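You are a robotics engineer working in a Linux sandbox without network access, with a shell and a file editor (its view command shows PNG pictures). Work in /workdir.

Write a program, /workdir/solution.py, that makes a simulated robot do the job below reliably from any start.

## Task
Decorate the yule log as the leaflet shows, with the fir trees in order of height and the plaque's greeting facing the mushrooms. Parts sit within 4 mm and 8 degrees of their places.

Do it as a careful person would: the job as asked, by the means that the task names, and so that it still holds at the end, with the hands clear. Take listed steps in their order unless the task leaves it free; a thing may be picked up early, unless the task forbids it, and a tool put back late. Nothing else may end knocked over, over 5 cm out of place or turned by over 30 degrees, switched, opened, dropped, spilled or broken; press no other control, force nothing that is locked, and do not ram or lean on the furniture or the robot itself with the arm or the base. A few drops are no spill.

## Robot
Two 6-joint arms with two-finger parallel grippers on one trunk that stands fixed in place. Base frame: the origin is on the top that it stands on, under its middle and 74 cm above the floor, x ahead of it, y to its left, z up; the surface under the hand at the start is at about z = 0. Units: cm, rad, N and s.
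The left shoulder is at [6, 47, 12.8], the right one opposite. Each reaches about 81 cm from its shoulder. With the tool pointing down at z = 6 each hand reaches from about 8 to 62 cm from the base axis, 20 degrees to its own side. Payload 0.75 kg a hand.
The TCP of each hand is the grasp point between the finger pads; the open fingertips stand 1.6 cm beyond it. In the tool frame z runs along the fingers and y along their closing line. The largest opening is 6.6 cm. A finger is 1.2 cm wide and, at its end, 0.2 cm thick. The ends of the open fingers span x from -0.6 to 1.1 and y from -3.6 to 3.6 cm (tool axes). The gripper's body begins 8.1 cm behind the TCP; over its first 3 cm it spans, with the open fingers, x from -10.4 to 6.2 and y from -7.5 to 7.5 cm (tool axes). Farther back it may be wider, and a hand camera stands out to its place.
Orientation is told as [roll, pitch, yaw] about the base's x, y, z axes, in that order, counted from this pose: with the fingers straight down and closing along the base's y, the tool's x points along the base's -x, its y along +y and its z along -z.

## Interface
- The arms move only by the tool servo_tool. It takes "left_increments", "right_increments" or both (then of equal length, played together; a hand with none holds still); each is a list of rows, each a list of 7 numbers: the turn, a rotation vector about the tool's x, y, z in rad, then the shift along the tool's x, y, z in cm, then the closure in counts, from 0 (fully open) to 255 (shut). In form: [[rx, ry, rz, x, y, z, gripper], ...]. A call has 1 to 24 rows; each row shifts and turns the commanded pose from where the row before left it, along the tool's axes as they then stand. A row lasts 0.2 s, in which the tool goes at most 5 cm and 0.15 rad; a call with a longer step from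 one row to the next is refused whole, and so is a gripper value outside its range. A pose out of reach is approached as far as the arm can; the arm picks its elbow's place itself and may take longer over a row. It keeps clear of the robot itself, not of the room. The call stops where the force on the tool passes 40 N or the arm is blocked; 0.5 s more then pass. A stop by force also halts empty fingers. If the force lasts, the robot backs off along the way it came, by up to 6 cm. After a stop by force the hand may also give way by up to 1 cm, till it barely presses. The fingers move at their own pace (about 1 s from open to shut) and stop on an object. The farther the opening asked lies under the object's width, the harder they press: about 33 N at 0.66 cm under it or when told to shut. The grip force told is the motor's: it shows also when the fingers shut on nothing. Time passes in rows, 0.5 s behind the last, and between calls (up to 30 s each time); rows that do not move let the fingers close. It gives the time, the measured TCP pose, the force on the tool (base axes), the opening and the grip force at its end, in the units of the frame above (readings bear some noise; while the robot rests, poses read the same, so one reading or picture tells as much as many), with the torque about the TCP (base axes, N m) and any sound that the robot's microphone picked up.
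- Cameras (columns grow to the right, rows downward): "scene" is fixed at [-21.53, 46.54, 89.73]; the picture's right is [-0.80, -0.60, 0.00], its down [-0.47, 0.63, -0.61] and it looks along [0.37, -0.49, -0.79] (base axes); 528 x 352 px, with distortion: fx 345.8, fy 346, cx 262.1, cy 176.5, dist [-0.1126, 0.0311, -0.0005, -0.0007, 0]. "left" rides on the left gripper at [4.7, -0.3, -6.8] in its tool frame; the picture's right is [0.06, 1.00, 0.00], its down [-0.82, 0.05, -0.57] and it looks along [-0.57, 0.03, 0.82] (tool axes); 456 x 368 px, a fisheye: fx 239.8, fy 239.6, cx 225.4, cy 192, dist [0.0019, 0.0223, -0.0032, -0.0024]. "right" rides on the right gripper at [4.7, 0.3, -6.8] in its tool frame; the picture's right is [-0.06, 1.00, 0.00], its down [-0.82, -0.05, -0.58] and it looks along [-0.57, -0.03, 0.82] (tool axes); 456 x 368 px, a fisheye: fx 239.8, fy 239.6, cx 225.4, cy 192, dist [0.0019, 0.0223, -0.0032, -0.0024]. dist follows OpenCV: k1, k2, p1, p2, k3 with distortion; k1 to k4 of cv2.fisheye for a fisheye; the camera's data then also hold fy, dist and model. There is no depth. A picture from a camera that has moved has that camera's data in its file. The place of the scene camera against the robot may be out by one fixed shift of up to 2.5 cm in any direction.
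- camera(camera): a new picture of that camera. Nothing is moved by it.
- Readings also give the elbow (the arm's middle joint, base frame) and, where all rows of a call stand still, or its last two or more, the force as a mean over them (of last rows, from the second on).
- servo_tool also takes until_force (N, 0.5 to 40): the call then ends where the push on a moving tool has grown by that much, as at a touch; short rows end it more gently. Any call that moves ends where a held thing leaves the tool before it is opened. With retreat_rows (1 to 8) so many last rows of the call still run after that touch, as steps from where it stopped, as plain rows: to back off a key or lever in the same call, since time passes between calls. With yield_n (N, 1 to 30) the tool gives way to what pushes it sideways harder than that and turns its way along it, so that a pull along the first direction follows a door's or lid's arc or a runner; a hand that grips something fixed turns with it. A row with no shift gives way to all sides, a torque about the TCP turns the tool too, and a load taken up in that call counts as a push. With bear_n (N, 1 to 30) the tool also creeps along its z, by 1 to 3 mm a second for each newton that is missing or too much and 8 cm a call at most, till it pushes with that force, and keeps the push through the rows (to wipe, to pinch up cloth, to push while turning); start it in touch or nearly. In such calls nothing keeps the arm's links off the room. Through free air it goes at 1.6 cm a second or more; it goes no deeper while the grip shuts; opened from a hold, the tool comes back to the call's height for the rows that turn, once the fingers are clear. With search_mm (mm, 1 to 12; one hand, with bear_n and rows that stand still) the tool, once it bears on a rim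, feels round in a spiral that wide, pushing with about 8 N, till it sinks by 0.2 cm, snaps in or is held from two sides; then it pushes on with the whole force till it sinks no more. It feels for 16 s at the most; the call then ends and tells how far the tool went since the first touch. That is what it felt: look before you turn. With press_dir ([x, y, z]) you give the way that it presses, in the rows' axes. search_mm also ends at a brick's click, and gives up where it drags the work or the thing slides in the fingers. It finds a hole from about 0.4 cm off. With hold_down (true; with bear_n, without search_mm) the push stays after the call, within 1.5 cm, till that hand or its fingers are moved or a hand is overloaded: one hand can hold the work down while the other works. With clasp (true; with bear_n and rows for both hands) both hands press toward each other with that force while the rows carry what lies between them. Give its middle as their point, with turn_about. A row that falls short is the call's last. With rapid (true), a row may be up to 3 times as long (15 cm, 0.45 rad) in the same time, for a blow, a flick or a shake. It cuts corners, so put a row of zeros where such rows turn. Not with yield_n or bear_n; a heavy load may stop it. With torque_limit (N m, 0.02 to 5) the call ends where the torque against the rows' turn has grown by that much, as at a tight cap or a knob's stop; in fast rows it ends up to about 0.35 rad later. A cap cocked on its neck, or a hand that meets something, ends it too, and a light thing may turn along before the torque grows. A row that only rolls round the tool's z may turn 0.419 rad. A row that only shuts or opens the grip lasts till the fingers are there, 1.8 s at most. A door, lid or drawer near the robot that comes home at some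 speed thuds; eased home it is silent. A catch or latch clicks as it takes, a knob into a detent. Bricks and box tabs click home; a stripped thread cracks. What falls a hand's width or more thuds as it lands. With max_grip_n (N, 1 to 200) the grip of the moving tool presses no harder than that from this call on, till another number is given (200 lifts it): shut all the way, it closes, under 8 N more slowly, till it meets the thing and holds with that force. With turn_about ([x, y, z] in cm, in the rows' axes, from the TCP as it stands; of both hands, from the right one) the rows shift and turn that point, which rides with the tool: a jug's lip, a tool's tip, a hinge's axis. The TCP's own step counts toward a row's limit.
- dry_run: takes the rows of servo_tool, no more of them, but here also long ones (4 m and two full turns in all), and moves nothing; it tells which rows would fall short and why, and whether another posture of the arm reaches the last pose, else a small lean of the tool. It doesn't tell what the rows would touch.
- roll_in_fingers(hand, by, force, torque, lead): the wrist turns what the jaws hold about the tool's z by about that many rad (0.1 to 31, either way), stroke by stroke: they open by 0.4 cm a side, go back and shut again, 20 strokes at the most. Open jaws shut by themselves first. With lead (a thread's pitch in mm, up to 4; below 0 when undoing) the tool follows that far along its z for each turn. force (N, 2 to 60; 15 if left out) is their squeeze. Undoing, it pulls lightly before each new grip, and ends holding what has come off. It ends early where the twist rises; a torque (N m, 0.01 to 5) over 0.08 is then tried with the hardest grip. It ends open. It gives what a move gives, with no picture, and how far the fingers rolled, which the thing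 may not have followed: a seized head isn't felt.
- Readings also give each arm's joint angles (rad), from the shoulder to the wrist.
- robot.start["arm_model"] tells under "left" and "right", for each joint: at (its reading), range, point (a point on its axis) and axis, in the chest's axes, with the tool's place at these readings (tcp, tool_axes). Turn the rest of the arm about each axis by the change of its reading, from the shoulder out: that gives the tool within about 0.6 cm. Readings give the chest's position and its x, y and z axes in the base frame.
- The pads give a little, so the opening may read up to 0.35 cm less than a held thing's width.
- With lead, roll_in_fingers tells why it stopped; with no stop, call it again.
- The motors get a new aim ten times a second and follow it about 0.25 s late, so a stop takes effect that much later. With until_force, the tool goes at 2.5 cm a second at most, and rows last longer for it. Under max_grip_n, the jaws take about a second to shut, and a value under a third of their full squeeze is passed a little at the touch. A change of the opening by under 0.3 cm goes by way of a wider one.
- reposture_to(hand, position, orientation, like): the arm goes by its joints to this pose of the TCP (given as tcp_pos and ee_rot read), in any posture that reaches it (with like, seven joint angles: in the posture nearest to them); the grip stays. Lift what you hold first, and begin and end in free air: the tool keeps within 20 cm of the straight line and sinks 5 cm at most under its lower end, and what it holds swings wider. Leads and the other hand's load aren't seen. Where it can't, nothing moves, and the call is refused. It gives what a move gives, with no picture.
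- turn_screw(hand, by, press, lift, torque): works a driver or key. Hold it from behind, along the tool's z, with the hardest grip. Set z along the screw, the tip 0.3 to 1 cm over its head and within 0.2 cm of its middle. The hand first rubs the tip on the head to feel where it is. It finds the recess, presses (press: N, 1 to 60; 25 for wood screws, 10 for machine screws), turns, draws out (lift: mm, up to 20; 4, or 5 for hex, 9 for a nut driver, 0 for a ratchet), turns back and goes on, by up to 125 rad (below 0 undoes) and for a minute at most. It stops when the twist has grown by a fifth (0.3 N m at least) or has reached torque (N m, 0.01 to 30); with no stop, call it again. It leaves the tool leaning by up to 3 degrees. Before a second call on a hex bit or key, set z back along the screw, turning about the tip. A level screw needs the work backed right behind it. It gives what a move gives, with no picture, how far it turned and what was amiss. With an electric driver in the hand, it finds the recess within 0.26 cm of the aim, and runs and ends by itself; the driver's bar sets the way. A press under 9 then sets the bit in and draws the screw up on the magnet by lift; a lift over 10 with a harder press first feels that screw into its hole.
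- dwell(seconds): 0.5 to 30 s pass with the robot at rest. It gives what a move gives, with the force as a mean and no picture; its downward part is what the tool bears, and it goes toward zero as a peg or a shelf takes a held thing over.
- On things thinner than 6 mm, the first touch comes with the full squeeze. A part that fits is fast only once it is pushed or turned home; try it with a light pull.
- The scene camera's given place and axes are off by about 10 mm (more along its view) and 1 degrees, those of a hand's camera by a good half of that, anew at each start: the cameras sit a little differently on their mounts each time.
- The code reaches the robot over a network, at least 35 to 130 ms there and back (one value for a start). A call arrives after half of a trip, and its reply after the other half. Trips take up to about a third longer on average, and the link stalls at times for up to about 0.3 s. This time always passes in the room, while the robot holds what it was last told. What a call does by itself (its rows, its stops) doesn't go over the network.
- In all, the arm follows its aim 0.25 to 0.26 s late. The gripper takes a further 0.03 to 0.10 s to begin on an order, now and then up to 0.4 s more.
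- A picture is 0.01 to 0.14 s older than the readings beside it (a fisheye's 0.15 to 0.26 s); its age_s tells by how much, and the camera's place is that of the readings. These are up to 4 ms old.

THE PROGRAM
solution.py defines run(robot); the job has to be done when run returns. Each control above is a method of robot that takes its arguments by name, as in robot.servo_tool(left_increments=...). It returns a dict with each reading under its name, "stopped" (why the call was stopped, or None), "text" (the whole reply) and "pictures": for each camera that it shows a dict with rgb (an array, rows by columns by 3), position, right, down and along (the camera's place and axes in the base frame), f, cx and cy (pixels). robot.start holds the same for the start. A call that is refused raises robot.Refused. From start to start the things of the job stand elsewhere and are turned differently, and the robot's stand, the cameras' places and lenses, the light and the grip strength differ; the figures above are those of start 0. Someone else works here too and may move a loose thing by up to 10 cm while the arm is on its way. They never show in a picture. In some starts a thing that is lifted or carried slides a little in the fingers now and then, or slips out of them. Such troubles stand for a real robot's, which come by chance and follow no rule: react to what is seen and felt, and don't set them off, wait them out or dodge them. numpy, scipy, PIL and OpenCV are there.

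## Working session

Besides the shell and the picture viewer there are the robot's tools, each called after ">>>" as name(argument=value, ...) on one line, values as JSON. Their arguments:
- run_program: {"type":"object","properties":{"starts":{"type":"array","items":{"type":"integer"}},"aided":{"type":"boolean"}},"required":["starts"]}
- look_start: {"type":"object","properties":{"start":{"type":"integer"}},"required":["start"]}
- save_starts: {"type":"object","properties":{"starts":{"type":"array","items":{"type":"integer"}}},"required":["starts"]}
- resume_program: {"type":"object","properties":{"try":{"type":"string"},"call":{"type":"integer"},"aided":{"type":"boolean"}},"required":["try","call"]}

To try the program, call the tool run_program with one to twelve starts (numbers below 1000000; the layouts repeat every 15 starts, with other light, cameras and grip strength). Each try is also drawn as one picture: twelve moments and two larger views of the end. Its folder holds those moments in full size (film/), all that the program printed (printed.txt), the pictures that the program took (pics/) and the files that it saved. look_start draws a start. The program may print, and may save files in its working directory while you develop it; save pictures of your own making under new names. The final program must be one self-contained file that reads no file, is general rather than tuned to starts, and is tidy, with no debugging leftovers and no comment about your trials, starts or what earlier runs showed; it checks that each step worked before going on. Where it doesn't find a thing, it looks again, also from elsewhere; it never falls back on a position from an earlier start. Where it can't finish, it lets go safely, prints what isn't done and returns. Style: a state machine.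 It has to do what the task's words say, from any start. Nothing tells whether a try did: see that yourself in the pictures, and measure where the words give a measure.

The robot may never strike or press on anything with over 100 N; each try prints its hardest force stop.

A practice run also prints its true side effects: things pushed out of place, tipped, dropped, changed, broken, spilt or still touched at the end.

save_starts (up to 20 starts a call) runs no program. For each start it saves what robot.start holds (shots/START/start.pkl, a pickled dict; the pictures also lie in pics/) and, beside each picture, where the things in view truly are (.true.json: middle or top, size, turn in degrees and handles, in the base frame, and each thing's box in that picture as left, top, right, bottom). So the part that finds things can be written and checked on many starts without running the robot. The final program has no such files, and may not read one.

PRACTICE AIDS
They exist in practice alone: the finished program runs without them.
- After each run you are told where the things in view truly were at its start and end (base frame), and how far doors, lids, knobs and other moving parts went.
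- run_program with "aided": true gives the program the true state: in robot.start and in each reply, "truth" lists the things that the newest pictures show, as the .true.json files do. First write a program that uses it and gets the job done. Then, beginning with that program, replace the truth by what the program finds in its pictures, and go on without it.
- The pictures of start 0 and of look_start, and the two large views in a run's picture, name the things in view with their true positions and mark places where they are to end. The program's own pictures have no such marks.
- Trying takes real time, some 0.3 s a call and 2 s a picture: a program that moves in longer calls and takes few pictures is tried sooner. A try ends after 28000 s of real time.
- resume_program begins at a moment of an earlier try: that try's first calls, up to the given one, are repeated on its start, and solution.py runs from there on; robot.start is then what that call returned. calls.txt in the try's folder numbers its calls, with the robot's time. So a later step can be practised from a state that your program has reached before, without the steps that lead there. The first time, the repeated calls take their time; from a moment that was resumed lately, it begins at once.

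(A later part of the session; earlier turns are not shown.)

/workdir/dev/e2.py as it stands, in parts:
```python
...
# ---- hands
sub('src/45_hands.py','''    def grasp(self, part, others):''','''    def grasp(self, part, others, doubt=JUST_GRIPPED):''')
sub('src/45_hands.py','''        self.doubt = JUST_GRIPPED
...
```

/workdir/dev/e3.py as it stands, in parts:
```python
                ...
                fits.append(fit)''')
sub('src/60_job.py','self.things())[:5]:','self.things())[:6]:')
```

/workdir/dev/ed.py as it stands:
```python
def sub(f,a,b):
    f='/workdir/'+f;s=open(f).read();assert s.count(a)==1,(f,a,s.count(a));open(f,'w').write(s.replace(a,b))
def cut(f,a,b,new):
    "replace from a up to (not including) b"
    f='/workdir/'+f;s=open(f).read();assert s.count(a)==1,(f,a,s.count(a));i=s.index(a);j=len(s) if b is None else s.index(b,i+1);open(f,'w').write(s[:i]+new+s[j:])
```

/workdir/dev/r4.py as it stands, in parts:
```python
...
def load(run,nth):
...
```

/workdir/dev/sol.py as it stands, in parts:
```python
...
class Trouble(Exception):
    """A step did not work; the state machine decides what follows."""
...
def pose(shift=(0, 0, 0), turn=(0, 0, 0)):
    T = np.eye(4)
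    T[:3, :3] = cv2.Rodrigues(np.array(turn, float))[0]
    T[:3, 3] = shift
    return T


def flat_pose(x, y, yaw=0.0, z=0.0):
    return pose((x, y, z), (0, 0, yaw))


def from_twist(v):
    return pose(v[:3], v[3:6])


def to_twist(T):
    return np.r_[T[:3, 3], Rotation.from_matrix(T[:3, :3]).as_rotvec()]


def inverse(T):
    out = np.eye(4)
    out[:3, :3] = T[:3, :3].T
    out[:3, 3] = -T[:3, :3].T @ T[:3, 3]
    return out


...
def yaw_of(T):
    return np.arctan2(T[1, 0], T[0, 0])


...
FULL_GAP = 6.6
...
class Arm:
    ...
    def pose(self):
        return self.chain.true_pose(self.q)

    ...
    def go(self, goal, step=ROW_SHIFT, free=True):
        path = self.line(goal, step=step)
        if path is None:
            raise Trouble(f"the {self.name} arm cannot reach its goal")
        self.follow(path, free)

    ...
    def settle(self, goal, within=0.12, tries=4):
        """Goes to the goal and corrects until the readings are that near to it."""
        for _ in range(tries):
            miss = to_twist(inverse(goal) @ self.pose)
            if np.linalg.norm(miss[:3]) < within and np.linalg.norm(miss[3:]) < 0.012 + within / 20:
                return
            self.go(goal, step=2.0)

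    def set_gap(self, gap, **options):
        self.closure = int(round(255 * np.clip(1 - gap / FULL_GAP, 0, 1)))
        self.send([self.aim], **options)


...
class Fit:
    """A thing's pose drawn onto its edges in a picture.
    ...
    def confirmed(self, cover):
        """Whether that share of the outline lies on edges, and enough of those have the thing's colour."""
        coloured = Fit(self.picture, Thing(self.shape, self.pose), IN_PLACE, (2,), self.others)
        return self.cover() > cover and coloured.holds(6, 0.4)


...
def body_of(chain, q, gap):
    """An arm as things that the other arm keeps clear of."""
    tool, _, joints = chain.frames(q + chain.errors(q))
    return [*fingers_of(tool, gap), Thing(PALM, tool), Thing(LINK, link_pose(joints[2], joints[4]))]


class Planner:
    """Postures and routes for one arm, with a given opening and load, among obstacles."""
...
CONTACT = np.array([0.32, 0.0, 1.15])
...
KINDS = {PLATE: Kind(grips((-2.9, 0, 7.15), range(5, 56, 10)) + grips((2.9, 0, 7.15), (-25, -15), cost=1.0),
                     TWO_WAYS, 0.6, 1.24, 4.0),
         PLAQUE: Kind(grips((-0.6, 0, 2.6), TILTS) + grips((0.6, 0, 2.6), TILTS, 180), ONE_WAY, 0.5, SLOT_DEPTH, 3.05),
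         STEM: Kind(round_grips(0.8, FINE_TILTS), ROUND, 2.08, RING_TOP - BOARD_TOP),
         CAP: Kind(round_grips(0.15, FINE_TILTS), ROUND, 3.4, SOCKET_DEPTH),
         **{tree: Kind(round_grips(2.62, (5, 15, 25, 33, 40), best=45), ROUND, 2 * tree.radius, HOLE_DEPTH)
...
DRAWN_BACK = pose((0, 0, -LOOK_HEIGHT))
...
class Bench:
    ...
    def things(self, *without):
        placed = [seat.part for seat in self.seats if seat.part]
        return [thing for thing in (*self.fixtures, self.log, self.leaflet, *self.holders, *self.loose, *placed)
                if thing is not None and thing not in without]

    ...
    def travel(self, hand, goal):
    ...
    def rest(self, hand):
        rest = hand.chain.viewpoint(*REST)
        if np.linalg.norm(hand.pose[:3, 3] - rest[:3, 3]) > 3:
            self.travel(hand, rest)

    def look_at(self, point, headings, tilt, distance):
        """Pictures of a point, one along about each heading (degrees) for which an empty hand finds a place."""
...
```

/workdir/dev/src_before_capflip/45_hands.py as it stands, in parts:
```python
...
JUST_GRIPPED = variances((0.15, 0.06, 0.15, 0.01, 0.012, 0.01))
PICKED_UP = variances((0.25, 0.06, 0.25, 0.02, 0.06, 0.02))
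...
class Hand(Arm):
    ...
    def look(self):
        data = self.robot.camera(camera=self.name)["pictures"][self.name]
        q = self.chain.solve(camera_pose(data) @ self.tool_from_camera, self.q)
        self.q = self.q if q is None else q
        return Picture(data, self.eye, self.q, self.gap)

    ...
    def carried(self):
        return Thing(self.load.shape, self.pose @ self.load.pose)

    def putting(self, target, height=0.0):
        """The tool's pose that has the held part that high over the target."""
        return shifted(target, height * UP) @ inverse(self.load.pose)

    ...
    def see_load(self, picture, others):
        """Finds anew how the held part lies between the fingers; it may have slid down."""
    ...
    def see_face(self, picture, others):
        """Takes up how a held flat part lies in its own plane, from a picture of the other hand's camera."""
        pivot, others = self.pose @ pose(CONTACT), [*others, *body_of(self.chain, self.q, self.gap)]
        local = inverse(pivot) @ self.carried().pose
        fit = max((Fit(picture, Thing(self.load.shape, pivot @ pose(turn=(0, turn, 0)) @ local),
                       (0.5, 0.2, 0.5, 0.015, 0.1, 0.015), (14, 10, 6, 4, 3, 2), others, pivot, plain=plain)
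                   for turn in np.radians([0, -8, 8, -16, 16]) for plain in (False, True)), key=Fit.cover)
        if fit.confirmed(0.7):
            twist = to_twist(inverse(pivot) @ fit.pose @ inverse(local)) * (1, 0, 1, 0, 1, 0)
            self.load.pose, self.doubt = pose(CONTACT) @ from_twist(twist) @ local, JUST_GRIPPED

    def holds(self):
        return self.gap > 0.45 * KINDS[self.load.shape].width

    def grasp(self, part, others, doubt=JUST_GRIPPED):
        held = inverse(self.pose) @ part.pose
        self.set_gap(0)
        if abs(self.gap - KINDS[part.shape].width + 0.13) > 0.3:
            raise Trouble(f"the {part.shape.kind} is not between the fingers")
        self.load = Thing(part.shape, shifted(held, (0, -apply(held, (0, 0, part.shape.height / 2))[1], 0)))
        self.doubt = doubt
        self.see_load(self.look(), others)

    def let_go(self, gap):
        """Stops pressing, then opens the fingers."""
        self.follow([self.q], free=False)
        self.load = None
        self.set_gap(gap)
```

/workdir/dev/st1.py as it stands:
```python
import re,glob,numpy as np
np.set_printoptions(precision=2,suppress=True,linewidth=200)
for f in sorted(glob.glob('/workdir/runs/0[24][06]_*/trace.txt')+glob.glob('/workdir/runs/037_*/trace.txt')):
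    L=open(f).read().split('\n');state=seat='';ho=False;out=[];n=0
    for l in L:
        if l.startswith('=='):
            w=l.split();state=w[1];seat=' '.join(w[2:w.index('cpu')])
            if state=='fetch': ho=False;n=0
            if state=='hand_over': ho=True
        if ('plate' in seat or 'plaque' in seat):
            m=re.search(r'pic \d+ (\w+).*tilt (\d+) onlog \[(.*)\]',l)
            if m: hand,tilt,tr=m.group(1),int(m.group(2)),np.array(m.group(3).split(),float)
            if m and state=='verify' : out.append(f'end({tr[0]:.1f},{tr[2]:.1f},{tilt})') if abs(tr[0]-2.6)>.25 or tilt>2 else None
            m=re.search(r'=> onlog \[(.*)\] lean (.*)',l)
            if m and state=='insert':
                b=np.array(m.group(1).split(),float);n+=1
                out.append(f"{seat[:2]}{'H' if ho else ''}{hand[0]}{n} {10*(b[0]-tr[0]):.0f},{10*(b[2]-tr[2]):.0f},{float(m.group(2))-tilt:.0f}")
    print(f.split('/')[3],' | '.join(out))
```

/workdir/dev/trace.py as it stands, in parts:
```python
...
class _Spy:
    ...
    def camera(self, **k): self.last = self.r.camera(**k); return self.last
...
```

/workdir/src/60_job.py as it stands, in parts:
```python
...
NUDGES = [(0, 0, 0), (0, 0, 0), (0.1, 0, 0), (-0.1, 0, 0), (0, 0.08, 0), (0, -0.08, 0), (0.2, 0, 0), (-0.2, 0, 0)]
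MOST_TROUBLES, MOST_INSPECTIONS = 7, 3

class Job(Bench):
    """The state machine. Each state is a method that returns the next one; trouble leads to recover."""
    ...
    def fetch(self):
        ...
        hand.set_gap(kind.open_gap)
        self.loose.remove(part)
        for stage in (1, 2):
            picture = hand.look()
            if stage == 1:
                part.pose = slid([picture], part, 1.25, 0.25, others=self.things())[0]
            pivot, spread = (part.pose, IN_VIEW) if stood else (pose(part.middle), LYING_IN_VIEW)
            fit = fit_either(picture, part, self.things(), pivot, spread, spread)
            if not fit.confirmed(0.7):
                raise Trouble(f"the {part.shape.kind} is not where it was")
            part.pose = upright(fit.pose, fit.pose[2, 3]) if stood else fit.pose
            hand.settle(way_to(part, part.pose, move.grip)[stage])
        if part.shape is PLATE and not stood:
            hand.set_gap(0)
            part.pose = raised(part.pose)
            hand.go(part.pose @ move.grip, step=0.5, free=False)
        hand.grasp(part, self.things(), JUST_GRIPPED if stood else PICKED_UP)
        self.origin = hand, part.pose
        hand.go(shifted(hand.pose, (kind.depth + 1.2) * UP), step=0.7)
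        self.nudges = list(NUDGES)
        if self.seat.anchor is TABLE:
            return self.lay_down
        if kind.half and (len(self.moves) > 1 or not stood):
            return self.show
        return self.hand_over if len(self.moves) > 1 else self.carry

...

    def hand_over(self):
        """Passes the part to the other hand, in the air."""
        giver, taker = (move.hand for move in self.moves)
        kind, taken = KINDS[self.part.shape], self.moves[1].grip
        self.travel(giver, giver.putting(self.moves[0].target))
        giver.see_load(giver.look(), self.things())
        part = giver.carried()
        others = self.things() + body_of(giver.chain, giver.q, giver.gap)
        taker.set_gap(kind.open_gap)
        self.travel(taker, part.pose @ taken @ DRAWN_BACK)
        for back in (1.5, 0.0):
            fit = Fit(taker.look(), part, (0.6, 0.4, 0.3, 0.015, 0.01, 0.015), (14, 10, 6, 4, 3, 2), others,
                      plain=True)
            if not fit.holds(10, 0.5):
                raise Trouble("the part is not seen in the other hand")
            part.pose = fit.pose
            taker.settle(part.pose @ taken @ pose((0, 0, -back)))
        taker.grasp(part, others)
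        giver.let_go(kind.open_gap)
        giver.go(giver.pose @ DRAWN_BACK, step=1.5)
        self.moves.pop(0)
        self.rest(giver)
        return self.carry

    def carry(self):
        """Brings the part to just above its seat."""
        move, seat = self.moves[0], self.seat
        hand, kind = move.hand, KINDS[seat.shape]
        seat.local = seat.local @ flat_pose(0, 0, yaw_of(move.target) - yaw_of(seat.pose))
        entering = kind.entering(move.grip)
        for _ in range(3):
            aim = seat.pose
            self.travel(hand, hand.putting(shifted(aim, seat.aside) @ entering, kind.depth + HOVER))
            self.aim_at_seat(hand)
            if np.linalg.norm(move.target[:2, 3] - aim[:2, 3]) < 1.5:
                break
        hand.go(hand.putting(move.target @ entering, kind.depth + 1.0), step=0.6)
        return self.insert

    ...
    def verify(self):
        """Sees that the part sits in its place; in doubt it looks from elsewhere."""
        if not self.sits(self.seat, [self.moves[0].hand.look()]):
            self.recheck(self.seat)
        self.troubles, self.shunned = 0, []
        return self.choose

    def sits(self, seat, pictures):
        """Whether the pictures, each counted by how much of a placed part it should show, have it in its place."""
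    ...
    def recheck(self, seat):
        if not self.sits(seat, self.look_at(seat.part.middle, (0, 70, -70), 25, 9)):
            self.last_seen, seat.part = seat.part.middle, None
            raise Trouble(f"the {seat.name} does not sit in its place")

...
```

View /workdir/view/a.png

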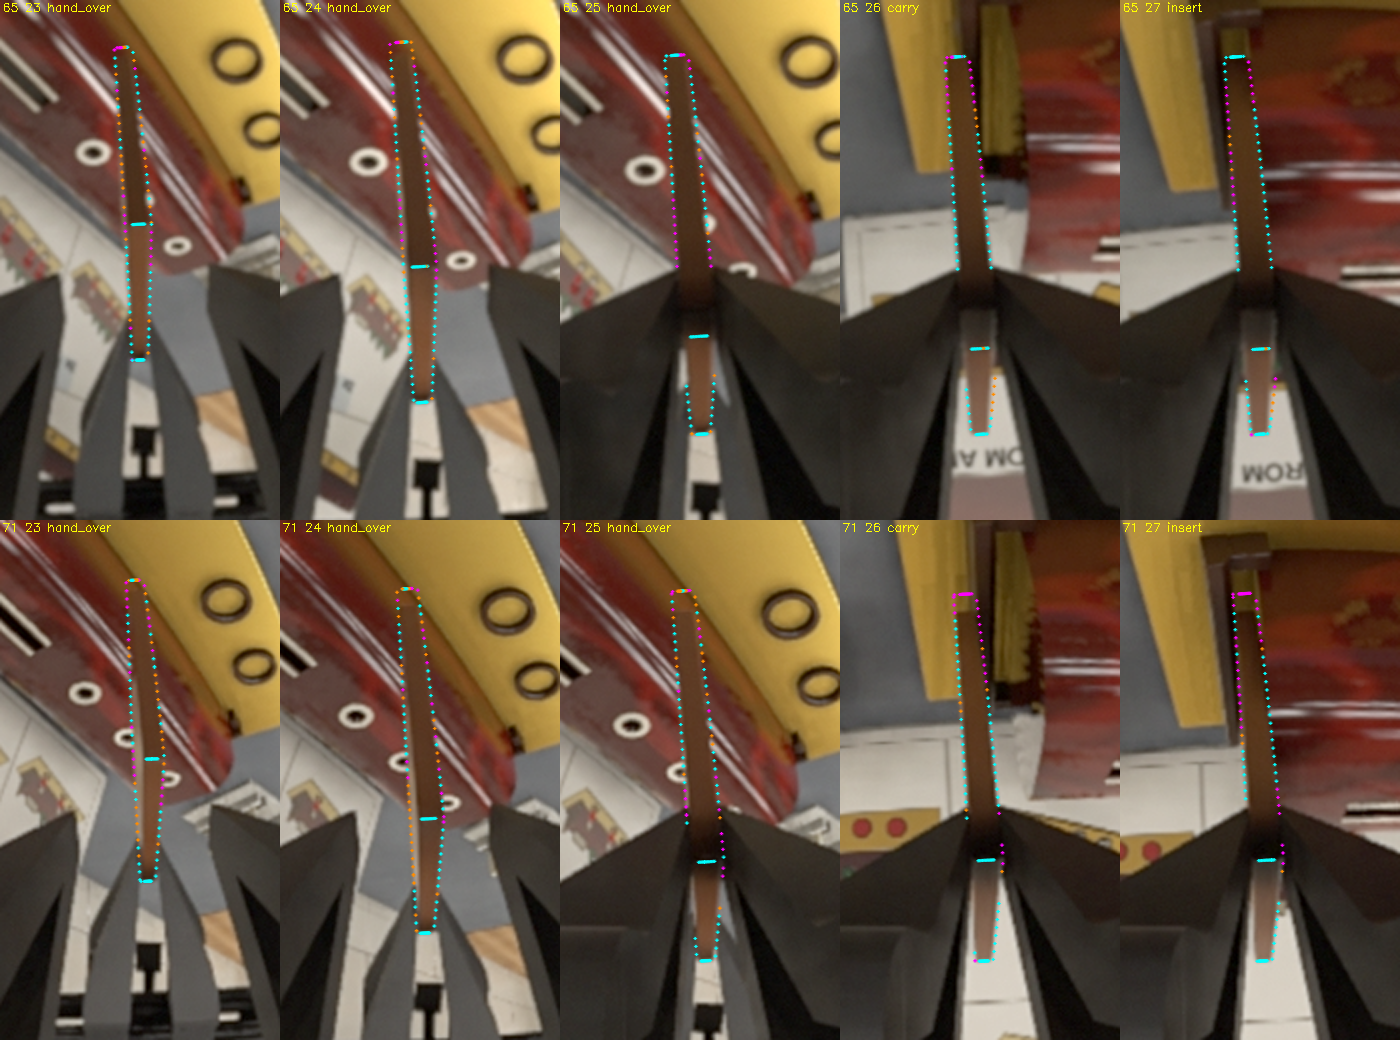

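```bash
cd /workdir && rm -rf dev/src_before_face && cp -r src dev/src_before_face && cd dev && python3 - <<'EOF'
from ed import *
sub('src/45_hands.py','''        """Takes up how a held flat part lies in its own plane, from a picture of the other hand's camera."""
''','''        """Takes up how a held flat part lies in its own plane, if a picture of the other hand's camera shows it."""
''')
sub('src/45_hands.py','''        if fit.confirmed(0.7):
            twist = to_twist(inverse(pivot) @ fit.pose @ inverse(local)) * (1, 0, 1, 0, 1, 0)
            self.load.pose, self.doubt = pose(CONTACT) @ from_twist(twist) @ local, JUST_GRIPPED
''','''        if not fit.confirmed(0.7):
            return False
        twist = to_twist(inverse(pivot) @ fit.pose @ inverse(local)) * (1, 0, 1, 0, 1, 0)
        self.load.pose, self.doubt = pose(CONTACT) @ from_twist(twist) @ local, JUST_GRIPPED
        return True
''')
sub('src/45_hands.py','def grasp(self, part, others, doubt=JUST_GRIPPED):','def grasp(self, part, doubt=JUST_GRIPPED):')
sub('src/45_hands.py','''        self.doubt = doubt
        self.see_load(self.look(), others)
''','''        self.doubt = doubt
''')
sub('src/60_job.py','''        hand.grasp(part, self.things(), JUST_GRIPPED if stood else PICKED_UP)
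''','''        hand.grasp(part, JUST_GRIPPED if stood else PICKED_UP)
        hand.see_load(hand.look(), self.things())
''')
cut('src/60_job.py','    def hand_over(self):','    def carry(self):','''    def hand_over(self):
        """Passes the part to the other hand, in the air."""
        giver, taker = (move.hand for move in self.moves)
        kind, taken = KINDS[self.part.shape], self.moves[1].grip
        self.travel(giver, giver.putting(self.moves[0].target))
        giver.see_load(giver.look(), self.things())
        others = self.things() + body_of(giver.chain, giver.q, giver.gap)
        spread = FACE_KNOWN if kind.half and self.view_face(giver, taker, others) else IN_OTHER_HAND
        part = giver.carried()
        taker.set_gap(kind.open_gap)
        self.travel(taker, part.pose @ taken @ DRAWN_BACK)
        for back in (1.5, 0.0):
            fit = Fit(taker.look(), part, spread, (14, 10, 6, 4, 3, 2), others, plain=True)
            if not fit.holds(10, 0.5):
                raise Trouble("the part is not seen in the other hand")
            part.pose = fit.pose
            taker.settle(part.pose @ taken @ pose((0, 0, -back)))
        taker.grasp(part)
        giver.let_go(kind.open_gap)
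        giver.go(giver.pose @ DRAWN_BACK, step=1.5)
        self.moves.pop(0)
        self.rest(giver)
        return self.carry

    def view_face(self, giver, taker, others):
        """The taker looks at a flat part from aside first: edge on, its corners are easily lost against the log."""
        planner = Planner(taker.chain, others, FULL_GAP)
        views = [giver.carried().pose @ flat_pose(0, 0, turn) @ self.moves[1].grip @ pose((0, 0, -9)) for turn in (-0.9, 0.9)]
        for view in sorted(views, key=planner.stance):
            with contextlib.suppress(Trouble):
                self.travel(taker, view)
                if giver.see_face(taker.look(), self.things()):
                    return True
        return False

''')
sub('src/60_job.py','''MOST_TROUBLES, MOST''','''IN_OTHER_HAND, FACE_KNOWN = (0.6, 0.4, 0.3, 0.015, 0.01, 0.015), (0.005, 0.4, 0.005, 0.015, 0.001, 0.015)
MOST_TROUBLES, MOST''')
sub('src/60_job.py','''        """Sees that the part sits in its place; in doubt it looks from elsewhere."""
        if not self.sits(self.seat, [self.moves[0].hand.look()]):
''','''        """Sees that the part sits in its place; in doubt, or if the hand sees it edge on, it looks from elsewhere."""
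        if KINDS[self.seat.shape].half or not self.sits(self.seat, [self.moves[0].hand.look()]):
''')
sub('src/60_job.py','''        if not self.sits(seat, self.look_at(seat.part.middle, (0, 70, -70), 25, 9)):
''','''        headings = (0, 70, -70)
        if KINDS[seat.shape].half:
            headings = np.add(np.degrees(yaw_of(seat.pose)), (-25, 25)) % 180 - 90
        if not self.sits(seat, self.look_at(seat.part.middle, headings, 25, 9)):
''')
EOF
cd /workdir; grep -n "grasp(" src/*.py dev/drop.py dev/trace.py; cat > dev/stop.py <<'EOF'

# dev: stop after so many parts
_choose = Job.choose
def choose(self):
    if sum(bool(s.part) for s in self.seats) >= STOP_AFTER: return self.finish
    return _choose(self)
Job.choose = choose
STOP_AFTER = 1
def _finish(self): return None
_finish.__name__ = 'finish'
Job.finish = _finish
EOF
./build.sh dev/trace.py dev/stop.py; python3 -c "import solution"
```

```text
src/45_hands.py:104:    def grasp(self, part, doubt=JUST_GRIPPED):
src/60_job.py:124:        hand.grasp(part, JUST_GRIPPED if stood else PICKED_UP)
src/60_job.py:176:        taker.grasp(part)
```

>>> run_program(starts=[114,71,65,52,116,123,60,63,70,74,58,66], aided=true)

```text
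start 114: the program ran to its end; ended at 1238 s after 504 calls; force stops 0; side effects: none; picture: runs/047_start114/film.png
truly, at the start (base frame, cm): chocolate end plate middle [28.7, 30.8, 4.6], turned -69.0 degrees; chocolate end plate middle [30.6, 25.6, 4.6], turned -69.0 degrees; greeting plaque middle [32.6, 20.5, 2.7], turned 21.0 degrees; tall fir tree middle [21.7, -31.7, 4.8], turned 92.0 degrees; medium fir tree middle [21.9, -38.2, 4.3], turned 92.0 degrees; small fir tree middle [21.5, -25.1, 3.9], turned 92.0 degrees; mushroom stem middle [0.3, 32.1, 1.7], turned 94.0 degrees; mushroom cap middle [2.0, -19.2, 0.9], turned 87.0 degrees; mushroom stem middle [15.7, 23.4, 1.7], turned 85.0 degrees; mushroom cap middle [10.3, -33.0, 0.9], turned 121.0 degrees; mushroom stem middle [3.0, 19.6, 1.7], turned 96.0 degrees; mushroom cap middle [0.4, -29.8, 0.9], turned 112.0 degrees; yule log leaflet middle [34.3, -9.8, 14.5], turned -87.0 degrees; yule log middle [16.5, -2.2, 3.8], turned -90.0 degrees; tree block middle [21.7, -31.7, 1.5], turned -88.0 degrees; chocolate rack middle [30.6, 25.6, 0.9], turned -69.0 degrees
truly, at the end (base frame, cm): chocolate end plate middle [27.5, 30.8, 4.6], turned -63.0 degrees; chocolate end plate middle [28.9, 28.0, 4.4], turned -63.0 degrees; greeting plaque middle [32.6, 20.7, 2.7], turned 27.0 degrees; tall fir tree middle [21.7, -31.7, 4.8], turned 92.0 degrees; medium fir tree middle [21.9, -38.2, 4.3], turned 92.0 degrees; small fir tree middle [21.5, -25.1, 3.9], turned 92.0 degrees; mushroom stem middle [0.3, 32.1, 1.7], turned 94.0 degrees; mushroom cap middle [2.0, -19.2, 0.9], turned 87.0 degrees; mushroom stem middle [15.7, 23.4, 1.7], turned 85.0 degrees; mushroom cap middle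 [10.3, -33.0, 0.9], turned 121.0 degrees; mushroom stem middle [3.0, 19.6, 1.7], turned 96.0 degrees; mushroom cap middle [0.4, -29.8, 0.9], turned 112.0 degrees; tree block middle [21.7, -31.7, 1.5], turned -88.0 degrees; chocolate rack middle [30.1, 25.6, 0.9], turned -63.0 degrees; yule log leaflet middle [34.3, -9.8, 14.5], turned -87.0 degrees; yule log middle [16.5, -2.2, 3.8], turned -90.0 degrees
hand_over right end plate the part is not seen in the other hand
fetch right end plate the plate is not where it was
search left end plate a plate is nowhere to be seen
search left end plate a plate is nowhere to be seen

start 71: the program ran to its end; ended at 338 s after 151 calls; force stops 0; side effects: none; picture: runs/047_start71/film.png
truly, at the start (base frame, cm): chocolate end plate middle [16.8, 35.2, 4.6], turned -72.0 degrees; chocolate end plate middle [18.4, 29.9, 4.6], turned -72.0 degrees; greeting plaque middle [20.1, 24.7, 2.7], turned 18.0 degrees; tall fir tree middle [20.1, -31.7, 4.8], turned 85.0 degrees; medium fir tree middle [19.5, -38.3, 4.3], turned 85.0 degrees; small fir tree middle [20.7, -25.1, 3.9], turned 85.0 degrees; mushroom stem middle [2.5, 32.4, 1.7], turned 69.0 degrees; mushroom cap middle [3.9, -24.3, 0.9], turned 110.0 degrees; mushroom stem middle [7.8, 26.6, 1.7], turned 62.0 degrees; mushroom cap middle [10.0, -29.1, 0.9], turned 120.0 degrees; mushroom stem middle [5.0, 13.8, 1.7], turned 128.0 degrees; mushroom cap middle [0.1, -34.2, 0.9], turned 65.0 degrees; yule log leaflet middle [34.0, -7.8, 14.5], turned -92.0 degrees; yule log middle [16.5, -2.2, 3.8], turned -90.0 degrees; chocolate rack middle [18.4, 29.9, 0.9], turned -72.0 degrees; tree block middle [20.1, -31.7, 1.5], turned -95.0 degrees
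truly, at the end (base frame, cm): chocolate end plate middle [19.1, -15.0, 4.8], turned -90.0 degrees; chocolate end plate middle [18.4, 29.9, 4.6], turned -72.0 degrees; greeting plaque middle [20.1, 24.7, 2.7], turned 18.0 degrees; tall fir tree middle [20.1, -31.7, 4.8], turned 85.0 degrees; medium fir tree middle [19.5, -38.3, 4.3], turned 85.0 degrees; small fir tree middle [20.7, -25.1, 3.9], turned 85.0 degrees; mushroom stem middle [2.5, 32.4, 1.7], turned 69.0 degrees; mushroom cap middle [3.9, -24.3, 0.9], turned 110.0 degrees; mushroom stem middle [7.8, 26.6, 1.7], turned 62.0 degrees; mushroom cap middle [10.0, -29.1, 0.9], turned 120.0 degrees; mushroom stem middle [5.0, 13.8, 1.7], turned 128.0 degrees; mushroom cap middle [0.1, -34.2, 0.9], turned 65.0 degrees; yule log middle [16.5, -2.2, 3.8], turned -90.0 degrees; yule log leaflet middle [34.0, -7.8, 14.5], turned -92.0 degrees; tree block middle [20.1, -31.7, 1.5], turned -95.0 degrees; chocolate rack middle [18.4, 29.9, 0.9], turned -72.0 degrees

start 65: the program ran to its end; ended at 234 s after 102 calls; force stops 0; side effects: none; picture: runs/047_start65/film.png
truly, at the start (base frame, cm): chocolate end plate middle [16.5, 32.6, 4.6], turned -79.0 degrees; chocolate end plate middle [17.6, 27.2, 4.6], turned -79.0 degrees; greeting plaque middle [18.6, 21.8, 2.7], turned 11.0 degrees; tall fir tree middle [25.0, -34.8, 4.8], turned 68.0 degrees; medium fir tree middle [22.6, -40.9, 4.3], turned 68.0 degrees; small fir tree middle [27.5, -28.7, 3.9], turned 68.0 degrees; mushroom stem middle [2.0, 29.9, 1.7], turned 93.0 degrees; mushroom cap middle [14.7, -22.5, 0.9], turned 128.0 degrees; mushroom stem middle [2.8, 25.3, 1.7], turned 99.0 degrees; mushroom cap middle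 [7.0, -32.2, 0.9], turned 87.0 degrees; mushroom stem middle [4.0, 17.6, 1.7], turned 94.0 degrees; mushroom cap middle [14.2, -35.0, 0.9], turned 99.0 degrees; yule log leaflet middle [34.6, -1.6, 14.5], turned -89.0 degrees; yule log middle [16.5, -2.2, 3.8], turned -90.0 degrees; tree block middle [25.0, -34.8, 1.5], turned -112.0 degrees; chocolate rack middle [17.6, 27.2, 0.9], turned -79.0 degrees
truly, at the end (base frame, cm): chocolate end plate middle [19.1, -15.1, 4.8], turned -90.0 degrees; chocolate end plate middle [17.6, 27.2, 4.6], turned -79.0 degrees; greeting plaque middle [18.6, 21.8, 2.7], turned 11.0 degrees; tall fir tree middle [25.0, -34.8, 4.8], turned 68.0 degrees; medium fir tree middle [22.6, -40.9, 4.3], turned 68.0 degrees; small fir tree middle [27.5, -28.7, 3.9], turned 68.0 degrees; mushroom stem middle [2.0, 29.9, 1.7], turned 93.0 degrees; mushroom cap middle [14.7, -22.5, 0.9], turned 128.0 degrees; mushroom stem middle [2.8, 25.3, 1.7], turned 99.0 degrees; mushroom cap middle [7.0, -32.2, 0.9], turned 87.0 degrees; mushroom stem middle [4.0, 17.6, 1.7], turned 94.0 degrees; mushroom cap middle [14.2, -35.0, 0.9], turned 99.0 degrees; yule log middle [16.5, -2.2, 3.8], turned -90.0 degrees; yule log leaflet middle [34.6, -1.6, 14.5], turned -89.0 degrees; chocolate rack middle [17.6, 27.2, 0.9], turned -79.0 degrees; tree block middle [25.0, -34.8, 1.5], turned -112.0 degrees

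start 52: the program ran to its end; ended at 246 s after 105 calls; force stops 0; side effects: none; picture: runs/047_start52/film.png
truly, at the start (base frame, cm): chocolate end plate middle [17.6, 37.2, 4.6], turned -93.0 degrees; chocolate end plate middle [17.4, 31.7, 4.6], turned -93.0 degrees; greeting plaque middle [17.1, 26.2, 2.7], turned -3.0 degrees; tall fir tree middle [20.2, -31.2, 4.8], turned 104.0 degrees; medium fir tree middle [21.8, -37.6, 4.3], turned 104.0 degrees; small fir tree middle [18.6, -24.8, 3.9], turned 104.0 degrees; mushroom stem middle [-0.5, 20.9, 1.7], turned 126.0 degrees; mushroom cap middle [4.1, -17.2, 0.9], turned 68.0 degrees; mushroom stem middle [9.0, 27.8, 1.7], turned 121.0 degrees; mushroom cap middle [10.9, -32.7, 0.9], turned 52.0 degrees; mushroom stem middle [9.1, 21.5, 1.7], turned 118.0 degrees; mushroom cap middle [2.5, -34.3, 0.9], turned 88.0 degrees; yule log leaflet middle [36.2, -8.0, 14.5], turned -88.0 degrees; tree block middle [20.2, -31.2, 1.5], turned -76.0 degrees; yule log middle [16.5, -2.2, 3.8], turned -90.0 degrees; chocolate rack middle [17.4, 31.7, 0.9], turned -93.0 degrees
truly, at the end (base frame, cm): chocolate end plate middle [17.6, 37.2, 4.6], turned -93.0 degrees; chocolate end plate middle [19.0, -15.0, 4.8], turned -90.0 degrees; greeting plaque middle [17.1, 26.2, 2.7], turned -3.0 degrees; tall fir tree middle [20.2, -31.2, 4.8], turned 104.0 degrees; medium fir tree middle [21.8, -37.6, 4.3], turned 104.0 degrees; small fir tree middle [18.6, -24.8, 3.9], turned 104.0 degrees; mushroom stem middle [-0.5, 20.9, 1.7], turned 126.0 degrees; mushroom cap middle [4.1, -17.2, 0.9], turned 68.0 degrees; mushroom stem middle [9.0, 27.8, 1.7], turned 121.0 degrees; mushroom cap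 middle [10.9, -32.7, 0.9], turned 52.0 degrees; mushroom stem middle [9.1, 21.5, 1.7], turned 118.0 degrees; mushroom cap middle [2.5, -34.3, 0.9], turned 88.0 degrees; yule log middle [16.5, -2.2, 3.8], turned -90.0 degrees; yule log leaflet middle [36.2, -8.0, 14.5], turned -88.0 degrees; tree block middle [20.2, -31.2, 1.5], turned -76.0 degrees; chocolate rack middle [17.4, 31.7, 0.9], turned -93.0 degrees

start 116: the program ran to its end; ended at 231 s after 101 calls; force stops 0; side effects: none; picture: runs/047_start116/film.png
truly, at the start (base frame, cm): chocolate end plate middle [16.8, 35.2, 4.6], turned -72.0 degrees; chocolate end plate middle [18.4, 29.9, 4.6], turned -72.0 degrees; greeting plaque middle [20.1, 24.7, 2.7], turned 18.0 degrees; tall fir tree middle [20.1, -31.7, 4.8], turned 85.0 degrees; medium fir tree middle [19.5, -38.3, 4.3], turned 85.0 degrees; small fir tree middle [20.7, -25.1, 3.9], turned 85.0 degrees; mushroom stem middle [2.5, 32.4, 1.7], turned 69.0 degrees; mushroom cap middle [3.9, -24.3, 0.9], turned 110.0 degrees; mushroom stem middle [7.8, 26.6, 1.7], turned 62.0 degrees; mushroom cap middle [10.0, -29.1, 0.9], turned 120.0 degrees; mushroom stem middle [5.0, 13.8, 1.7], turned 128.0 degrees; mushroom cap middle [0.1, -34.2, 0.9], turned 65.0 degrees; yule log leaflet middle [34.0, -7.8, 14.5], turned -92.0 degrees; yule log middle [16.5, -2.2, 3.8], turned -90.0 degrees; chocolate rack middle [18.4, 29.9, 0.9], turned -72.0 degrees; tree block middle [20.1, -31.7, 1.5], turned -95.0 degrees
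truly, at the end (base frame, cm): chocolate end plate middle [19.2, -15.1, 4.8], turned -90.0 degrees; chocolate end plate middle [18.4, 29.9, 4.6], turned -72.0 degrees; greeting plaque middle [20.1, 24.7, 2.7], turned 18.0 degrees; tall fir tree middle [20.1, -31.7, 4.8], turned 85.0 degrees; medium fir tree middle [19.5, -38.3, 4.3], turned 85.0 degrees; small fir tree middle [20.7, -25.1, 3.9], turned 85.0 degrees; mushroom stem middle [2.5, 32.4, 1.7], turned 69.0 degrees; mushroom cap middle [3.9, -24.3, 0.9], turned 110.0 degrees; mushroom stem middle [7.8, 26.6, 1.7], turned 62.0 degrees; mushroom cap middle [10.0, -29.1, 0.9], turned 120.0 degrees; mushroom stem middle [5.0, 13.8, 1.7], turned 128.0 degrees; mushroom cap middle [0.1, -34.2, 0.9], turned 65.0 degrees; yule log middle [16.5, -2.2, 3.8], turned -90.0 degrees; yule log leaflet middle [34.0, -7.8, 14.5], turned -92.0 degrees; tree block middle [20.1, -31.7, 1.5], turned -95.0 degrees; chocolate rack middle [18.4, 29.9, 0.9], turned -72.0 degrees

start 123: the program ran to its end; ended at 227 s after 102 calls; force stops 0; side effects: none; picture: runs/047_start123/film.png
truly, at the start (base frame, cm): chocolate end plate middle [26.2, 36.7, 4.6], turned -69.0 degrees; chocolate end plate middle [28.2, 31.5, 4.6], turned -69.0 degrees; greeting plaque middle [30.2, 26.4, 2.7], turned 21.0 degrees; tall fir tree middle [20.0, -30.9, 4.8], turned 76.0 degrees; medium fir tree middle [18.3, -37.2, 4.3], turned 76.0 degrees; small fir tree middle [21.6, -24.5, 3.9], turned 76.0 degrees; mushroom stem middle [1.2, 30.7, 1.7], turned 54.0 degrees; mushroom cap middle [7.6, -19.1, 0.9], turned 126.0 degrees; mushroom stem middle [13.8, 24.5, 1.7], turned 68.0 degrees; mushroom cap middle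 [7.4, -26.2, 0.9], turned 77.0 degrees; mushroom stem middle [4.2, 19.5, 1.7], turned 120.0 degrees; mushroom cap middle [-0.1, -30.8, 0.9], turned 75.0 degrees; yule log leaflet middle [35.9, -3.6, 14.5], turned -93.0 degrees; chocolate rack middle [28.2, 31.5, 0.9], turned -69.0 degrees; yule log middle [16.5, 2.8, 3.8], turned -90.0 degrees; tree block middle [20.0, -30.9, 1.5], turned -104.0 degrees
truly, at the end (base frame, cm): chocolate end plate middle [26.1, 36.7, 4.6], turned -68.0 degrees; chocolate end plate middle [19.1, -10.1, 4.8], turned 90.0 degrees; greeting plaque middle [30.2, 26.5, 2.7], turned 22.0 degrees; tall fir tree middle [20.0, -30.9, 4.8], turned 76.0 degrees; medium fir tree middle [18.3, -37.2, 4.3], turned 76.0 degrees; small fir tree middle [21.6, -24.5, 3.9], turned 76.0 degrees; mushroom stem middle [1.2, 30.7, 1.7], turned 54.0 degrees; mushroom cap middle [7.6, -19.1, 0.9], turned 126.0 degrees; mushroom cap middle [7.4, -26.2, 0.9], turned 77.0 degrees; mushroom stem middle [4.2, 19.5, 1.7], turned 120.0 degrees; mushroom cap middle [-0.1, -30.8, 0.9], turned 75.0 degrees; yule log middle [16.5, 2.8, 3.8], turned -90.0 degrees; yule log leaflet middle [35.9, -3.6, 14.5], turned -93.0 degrees; chocolate rack middle [28.2, 31.6, 0.9], turned -68.0 degrees; tree block middle [20.0, -30.9, 1.5], turned -104.0 degrees

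start 60: the program ran to its end; ended at 249 s after 105 calls; force stops 0; side effects: none; picture: runs/047_start60/film.png
truly, at the start (base frame, cm): chocolate end plate middle [20.1, 35.7, 4.6], turned -55.0 degrees; chocolate end plate middle [23.2, 31.1, 4.6], turned -55.0 degrees; greeting plaque middle [26.3, 26.6, 2.7], turned 35.0 degrees; tall fir tree middle [26.6, -35.3, 4.8], turned 81.0 degrees; medium fir tree middle [25.6, -41.9, 4.3], turned 81.0 degrees; small fir tree middle [27.6, -28.8, 3.9], turned 81.0 degrees; mushroom stem middle [0.4, 20.5, 1.7], turned 91.0 degrees; mushroom cap middle [3.6, -23.5, 0.9], turned 105.0 degrees; mushroom stem middle [11.6, 25.3, 1.7], turned 114.0 degrees; mushroom cap middle [16.9, -22.5, 0.9], turned 101.0 degrees; mushroom stem middle [2.6, 16.5, 1.7], turned 102.0 degrees; mushroom cap middle [2.9, -34.5, 0.9], turned 72.0 degrees; yule log leaflet middle [34.6, -2.1, 14.5], turned -90.0 degrees; yule log middle [16.5, -2.2, 3.8], turned -90.0 degrees; chocolate rack middle [23.2, 31.1, 0.9], turned -55.0 degrees; tree block middle [26.6, -35.3, 1.5], turned -99.0 degrees
truly, at the end (base frame, cm): chocolate end plate middle [19.0, -15.1, 4.8], turned -90.0 degrees; chocolate end plate middle [23.2, 31.1, 4.6], turned -55.0 degrees; greeting plaque middle [26.3, 26.6, 2.7], turned 35.0 degrees; tall fir tree middle [26.6, -35.3, 4.8], turned 81.0 degrees; medium fir tree middle [25.6, -41.9, 4.3], turned 81.0 degrees; small fir tree middle [27.6, -28.8, 3.9], turned 81.0 degrees; mushroom stem middle [0.4, 20.5, 1.7], turned 91.0 degrees; mushroom cap middle [3.6, -23.5, 0.9], turned 105.0 degrees; mushroom stem middle [11.6, 25.3, 1.7], turned 114.0 degrees; mushroom cap middle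 [16.9, -22.5, 0.9], turned 101.0 degrees; mushroom stem middle [2.6, 16.5, 1.7], turned 102.0 degrees; mushroom cap middle [2.9, -34.5, 0.9], turned 72.0 degrees; yule log middle [16.5, -2.2, 3.8], turned -90.0 degrees; yule log leaflet middle [34.6, -2.1, 14.5], turned -90.0 degrees; chocolate rack middle [23.2, 31.1, 0.9], turned -55.0 degrees; tree block middle [26.6, -35.3, 1.5], turned -99.0 degrees

start 63: the program ran to its end; ended at 229 s after 104 calls; force stops 0; side effects: none; picture: runs/047_start63/film.png
truly, at the start (base frame, cm): chocolate end plate middle [26.2, 36.7, 4.6], turned -69.0 degrees; chocolate end plate middle [28.2, 31.5, 4.6], turned -69.0 degrees; greeting plaque middle [30.2, 26.4, 2.7], turned 21.0 degrees; tall fir tree middle [20.0, -30.9, 4.8], turned 76.0 degrees; medium fir tree middle [18.3, -37.2, 4.3], turned 76.0 degrees; small fir tree middle [21.6, -24.5, 3.9], turned 76.0 degrees; mushroom stem middle [1.2, 30.7, 1.7], turned 54.0 degrees; mushroom cap middle [7.6, -19.1, 0.9], turned 126.0 degrees; mushroom stem middle [13.8, 24.5, 1.7], turned 68.0 degrees; mushroom cap middle [7.4, -26.2, 0.9], turned 77.0 degrees; mushroom stem middle [4.2, 19.5, 1.7], turned 120.0 degrees; mushroom cap middle [-0.1, -30.8, 0.9], turned 75.0 degrees; yule log leaflet middle [35.9, -3.6, 14.5], turned -93.0 degrees; chocolate rack middle [28.2, 31.5, 0.9], turned -69.0 degrees; yule log middle [16.5, 2.8, 3.8], turned -90.0 degrees; tree block middle [20.0, -30.9, 1.5], turned -104.0 degrees
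truly, at the end (base frame, cm): chocolate end plate middle [26.2, 36.7, 4.6], turned -69.0 degrees; chocolate end plate middle [19.0, -10.1, 4.8], turned 90.0 degrees; greeting plaque middle [30.2, 26.4, 2.7], turned 21.0 degrees; tall fir tree middle [20.0, -30.9, 4.8], turned 76.0 degrees; medium fir tree middle [18.3, -37.2, 4.3], turned 76.0 degrees; small fir tree middle [21.6, -24.5, 3.9], turned 76.0 degrees; mushroom stem middle [1.2, 30.7, 1.7], turned 54.0 degrees; mushroom cap middle [7.6, -19.1, 0.9], turned 126.0 degrees; mushroom stem middle [13.8, 24.5, 1.7], turned 68.0 degrees; mushroom cap middle [7.4, -26.2, 0.9], turned 77.0 degrees; mushroom stem middle [4.2, 19.5, 1.7], turned 120.0 degrees; mushroom cap middle [-0.1, -30.8, 0.9], turned 75.0 degrees; yule log middle [16.5, 2.8, 3.8], turned -90.0 degrees; yule log leaflet middle [35.9, -3.6, 14.5], turned -93.0 degrees; chocolate rack middle [28.2, 31.5, 0.9], turned -69.0 degrees; tree block middle [20.0, -30.9, 1.5], turned -104.0 degrees

start 70: the program ran to its end; ended at 244 s after 105 calls; force stops 0; side effects: none; picture: runs/047_start70/film.png
truly, at the start (base frame, cm): chocolate end plate middle [16.1, 32.0, 4.6], turned -90.0 degrees; chocolate end plate middle [16.1, 26.5, 4.6], turned -90.0 degrees; greeting plaque middle [16.2, 21.0, 2.7], turned 0.0 degrees; tall fir tree middle [19.9, -32.5, 4.8], turned 90.0 degrees; medium fir tree middle [19.8, -39.1, 4.3], turned 90.0 degrees; small fir tree middle [19.9, -25.9, 3.9], turned 90.0 degrees; mushroom stem middle [5.8, 31.3, 1.7], turned 111.0 degrees; mushroom stem middle [1.1, 18.9, 1.7], turned 78.0 degrees; mushroom cap middle [2.4, -30.3, 0.9], turned 60.0 degrees; mushroom stem middle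 [2.0, 8.3, 1.7], turned 123.0 degrees; mushroom cap middle [11.1, -34.8, 0.9], turned 94.0 degrees; yule log leaflet middle [35.4, 1.6, 14.5], turned -90.0 degrees; yule log middle [16.5, -2.2, 3.8], turned -90.0 degrees; chocolate rack middle [16.1, 26.5, 0.9], turned -90.0 degrees; tree block middle [19.9, -32.5, 1.5], turned -90.0 degrees
truly, at the end (base frame, cm): chocolate end plate middle [19.0, -15.1, 4.8], turned -90.0 degrees; chocolate end plate middle [16.1, 26.5, 4.6], turned -90.0 degrees; greeting plaque middle [16.2, 21.0, 2.7], turned 0.0 degrees; tall fir tree middle [19.9, -32.5, 4.8], turned 90.0 degrees; medium fir tree middle [19.8, -39.1, 4.3], turned 90.0 degrees; small fir tree middle [19.9, -25.9, 3.9], turned 90.0 degrees; mushroom stem middle [5.8, 31.3, 1.7], turned 111.0 degrees; mushroom cap middle [2.1, -17.8, 0.9], turned 110.0 degrees; mushroom stem middle [1.1, 18.9, 1.7], turned 78.0 degrees; mushroom cap middle [2.4, -30.3, 0.9], turned 60.0 degrees; mushroom stem middle [2.0, 8.3, 1.7], turned 123.0 degrees; mushroom cap middle [11.1, -34.8, 0.9], turned 94.0 degrees; yule log middle [16.5, -2.2, 3.8], turned -90.0 degrees; yule log leaflet middle [35.4, 1.6, 14.5], turned -90.0 degrees; tree block middle [19.9, -32.5, 1.5], turned -90.0 degrees; chocolate rack middle [16.1, 26.5, 0.9], turned -90.0 degrees

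start 74: the program ran to its end; ended at 245 s after 108 calls; force stops 0; side effects: none; picture: runs/047_start74/film.png
truly, at the start (base frame, cm): chocolate end plate middle [22.6, 33.0, 4.6], turned -58.0 degrees; chocolate end plate middle [25.6, 28.4, 4.6], turned -58.0 degrees; greeting plaque middle [28.5, 23.7, 2.7], turned 32.0 degrees; tall fir tree middle [23.1, -32.2, 4.8], turned 91.0 degrees; medium fir tree middle [23.3, -38.8, 4.3], turned 91.0 degrees; small fir tree middle [22.9, -25.6, 3.9], turned 91.0 degrees; mushroom stem middle [0.6, 22.7, 1.7], turned 83.0 degrees; mushroom cap middle [2.5, -16.4, 0.9], turned 88.0 degrees; mushroom stem middle [7.5, 27.8, 1.7], turned 115.0 degrees; mushroom cap middle [9.8, -22.9, 0.9], turned 53.0 degrees; mushroom stem middle [11.1, 20.4, 1.7], turned 96.0 degrees; mushroom cap middle [14.4, -31.6, 0.9], turned 59.0 degrees; yule log leaflet middle [36.2, -4.6, 14.5], turned -88.0 degrees; yule log middle [16.5, -2.2, 3.8], turned -90.0 degrees; chocolate rack middle [25.6, 28.4, 0.9], turned -58.0 degrees; tree block middle [23.1, -32.2, 1.5], turned -89.0 degrees
truly, at the end (base frame, cm): chocolate end plate middle [19.1, -15.1, 4.8], turned 90.0 degrees; chocolate end plate middle [25.6, 28.4, 4.6], turned -58.0 degrees; greeting plaque middle [28.5, 23.7, 2.7], turned 32.0 degrees; tall fir tree middle [23.1, -32.2, 4.8], turned 91.0 degrees; medium fir tree middle [23.3, -38.8, 4.3], turned 91.0 degrees; small fir tree middle [22.9, -25.6, 3.9], turned 91.0 degrees; mushroom stem middle [0.6, 22.7, 1.7], turned 83.0 degrees; mushroom cap middle [2.5, -16.4, 0.9], turned 88.0 degrees; mushroom stem middle [7.5, 27.8, 1.7], turned 115.0 degrees; mushroom cap middle [9.8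, -22.9, 0.9], turned 53.0 degrees; mushroom stem middle [11.1, 20.4, 1.7], turned 96.0 degrees; mushroom cap middle [14.4, -31.6, 0.9], turned 59.0 degrees; yule log middle [16.5, -2.2, 3.8], turned -90.0 degrees; yule log leaflet middle [36.2, -4.6, 14.5], turned -88.0 degrees; tree block middle [23.1, -32.2, 1.5], turned -89.0 degrees; chocolate rack middle [25.6, 28.4, 0.9], turned -58.0 degrees

start 58: the program ran to its end; ended at 394 s after 175 calls; force stops 0; side effects: none; picture: runs/047_start58/film.png
truly, at the start (base frame, cm): chocolate end plate middle [18.6, 29.8, 4.6], turned -81.0 degrees; chocolate end plate middle [19.4, 24.4, 4.6], turned -81.0 degrees; greeting plaque middle [20.3, 18.9, 2.7], turned 9.0 degrees; tall fir tree middle [21.8, -34.1, 4.8], turned 71.0 degrees; medium fir tree middle [19.7, -40.4, 4.3], turned 71.0 degrees; small fir tree middle [23.9, -27.9, 3.9], turned 71.0 degrees; mushroom stem middle [9.1, 33.0, 1.7], turned 90.0 degrees; mushroom cap middle [1.7, -21.0, 0.9], turned 109.0 degrees; mushroom stem middle [-0.6, 26.1, 1.7], turned 105.0 degrees; mushroom cap middle [9.2, -22.7, 0.9], turned 108.0 degrees; mushroom stem middle [-1.4, 10.5, 1.7], turned 77.0 degrees; mushroom cap middle [8.4, -28.9, 0.9], turned 83.0 degrees; yule log leaflet middle [34.8, 5.6, 14.5], turned -87.0 degrees; tree block middle [21.8, -34.1, 1.5], turned -109.0 degrees; chocolate rack middle [19.4, 24.4, 0.9], turned -81.0 degrees; yule log middle [16.5, -2.2, 3.8], turned -90.0 degrees
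truly, at the end (base frame, cm): chocolate end plate middle [19.1, -15.1, 4.8], turned 90.0 degrees; chocolate end plate middle [19.4, 24.4, 4.6], turned -81.0 degrees; greeting plaque middle [20.3, 19.0, 2.7], turned 9.0 degrees; tall fir tree middle [21.8, -34.1, 4.8], turned 71.0 degrees; medium fir tree middle [19.7, -40.4, 4.3], turned 71.0 degrees; small fir tree middle [23.9, -27.9, 3.9], turned 71.0 degrees; mushroom stem middle [9.1, 33.0, 1.7], turned 90.0 degrees; mushroom cap middle [1.7, -21.0, 0.9], turned 109.0 degrees; mushroom stem middle [-0.6, 26.1, 1.7], turned 105.0 degrees; mushroom cap middle [9.2, -22.7, 0.9], turned 108.0 degrees; mushroom stem middle [-1.4, 10.5, 1.7], turned 77.0 degrees; mushroom cap middle [8.4, -28.9, 0.9], turned 83.0 degrees; yule log middle [16.5, -2.2, 3.8], turned -90.0 degrees; yule log leaflet middle [34.8, 5.6, 14.5], turned -87.0 degrees; tree block middle [21.8, -34.1, 1.5], turned -109.0 degrees; chocolate rack middle [19.4, 24.4, 0.9], turned -81.0 degrees
verify right end plate the right end plate does not sit in its place

start 66: the program ran to its end; ended at 280 s after 126 calls; force stops 0; side effects: none; picture: runs/047_start66/film.png
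truly, at the start (base frame, cm): chocolate end plate middle [29.2, 37.7, 4.6], turned -59.0 degrees; chocolate end plate middle [32.0, 33.0, 4.6], turned -59.0 degrees; greeting plaque middle [34.8, 28.2, 2.7], turned 31.0 degrees; tall fir tree middle [20.0, -31.4, 4.8], turned 83.0 degrees; medium fir tree middle [19.2, -38.0, 4.3], turned 83.0 degrees; small fir tree middle [20.8, -24.9, 3.9], turned 83.0 degrees; mushroom stem middle [17.8, 29.9, 1.7], turned 65.0 degrees; mushroom cap middle [3.6, -13.4, 0.9], turned 72.0 degrees; mushroom stem middle [0.9, 32.1, 1.7], turned 96.0 degrees; mushroom cap middle [5.9, -23.8, 0.9], turned 127.0 degrees; mushroom stem middle [1.9, 20.0, 1.7], turned 119.0 degrees; mushroom cap middle [-0.3, -31.3, 0.9], turned 122.0 degrees; yule log leaflet middle [32.9, 0.5, 14.5], turned -90.0 degrees; chocolate rack middle [32.0, 33.0, 0.9], turned -59.0 degrees; tree block middle [20.0, -31.4, 1.5], turned -97.0 degrees; yule log middle [16.5, 2.8, 3.8], turned -90.0 degrees
truly, at the end (base frame, cm): chocolate end plate middle [29.2, 37.7, 4.6], turned -59.0 degrees; chocolate end plate middle [19.0, -10.1, 4.8], turned 90.0 degrees; greeting plaque middle [34.8, 28.2, 2.7], turned 31.0 degrees; tall fir tree middle [20.0, -31.4, 4.8], turned 83.0 degrees; medium fir tree middle [19.2, -38.0, 4.3], turned 83.0 degrees; small fir tree middle [20.8, -24.9, 3.9], turned 83.0 degrees; mushroom stem middle [17.8, 29.9, 1.7], turned 65.0 degrees; mushroom cap middle [3.6, -13.4, 0.9], turned 72.0 degrees; mushroom stem middle [0.9, 32.1, 1.7], turned 96.0 degrees; mushroom cap middle [5.9, -23.8, 0.9], turned 127.0 degrees; mushroom stem middle [1.9, 20.0, 1.7], turned 119.0 degrees; mushroom cap middle [-0.3, -31.3, 0.9],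 turned 122.0 degrees; yule log middle [16.5, 2.8, 3.8], turned -90.0 degrees; yule log leaflet middle [32.9, 0.5, 14.5], turned -90.0 degrees; tree block middle [20.0, -31.4, 1.5], turned -97.0 degrees; chocolate rack middle [32.0, 33.0, 0.9], turned -59.0 degrees
```

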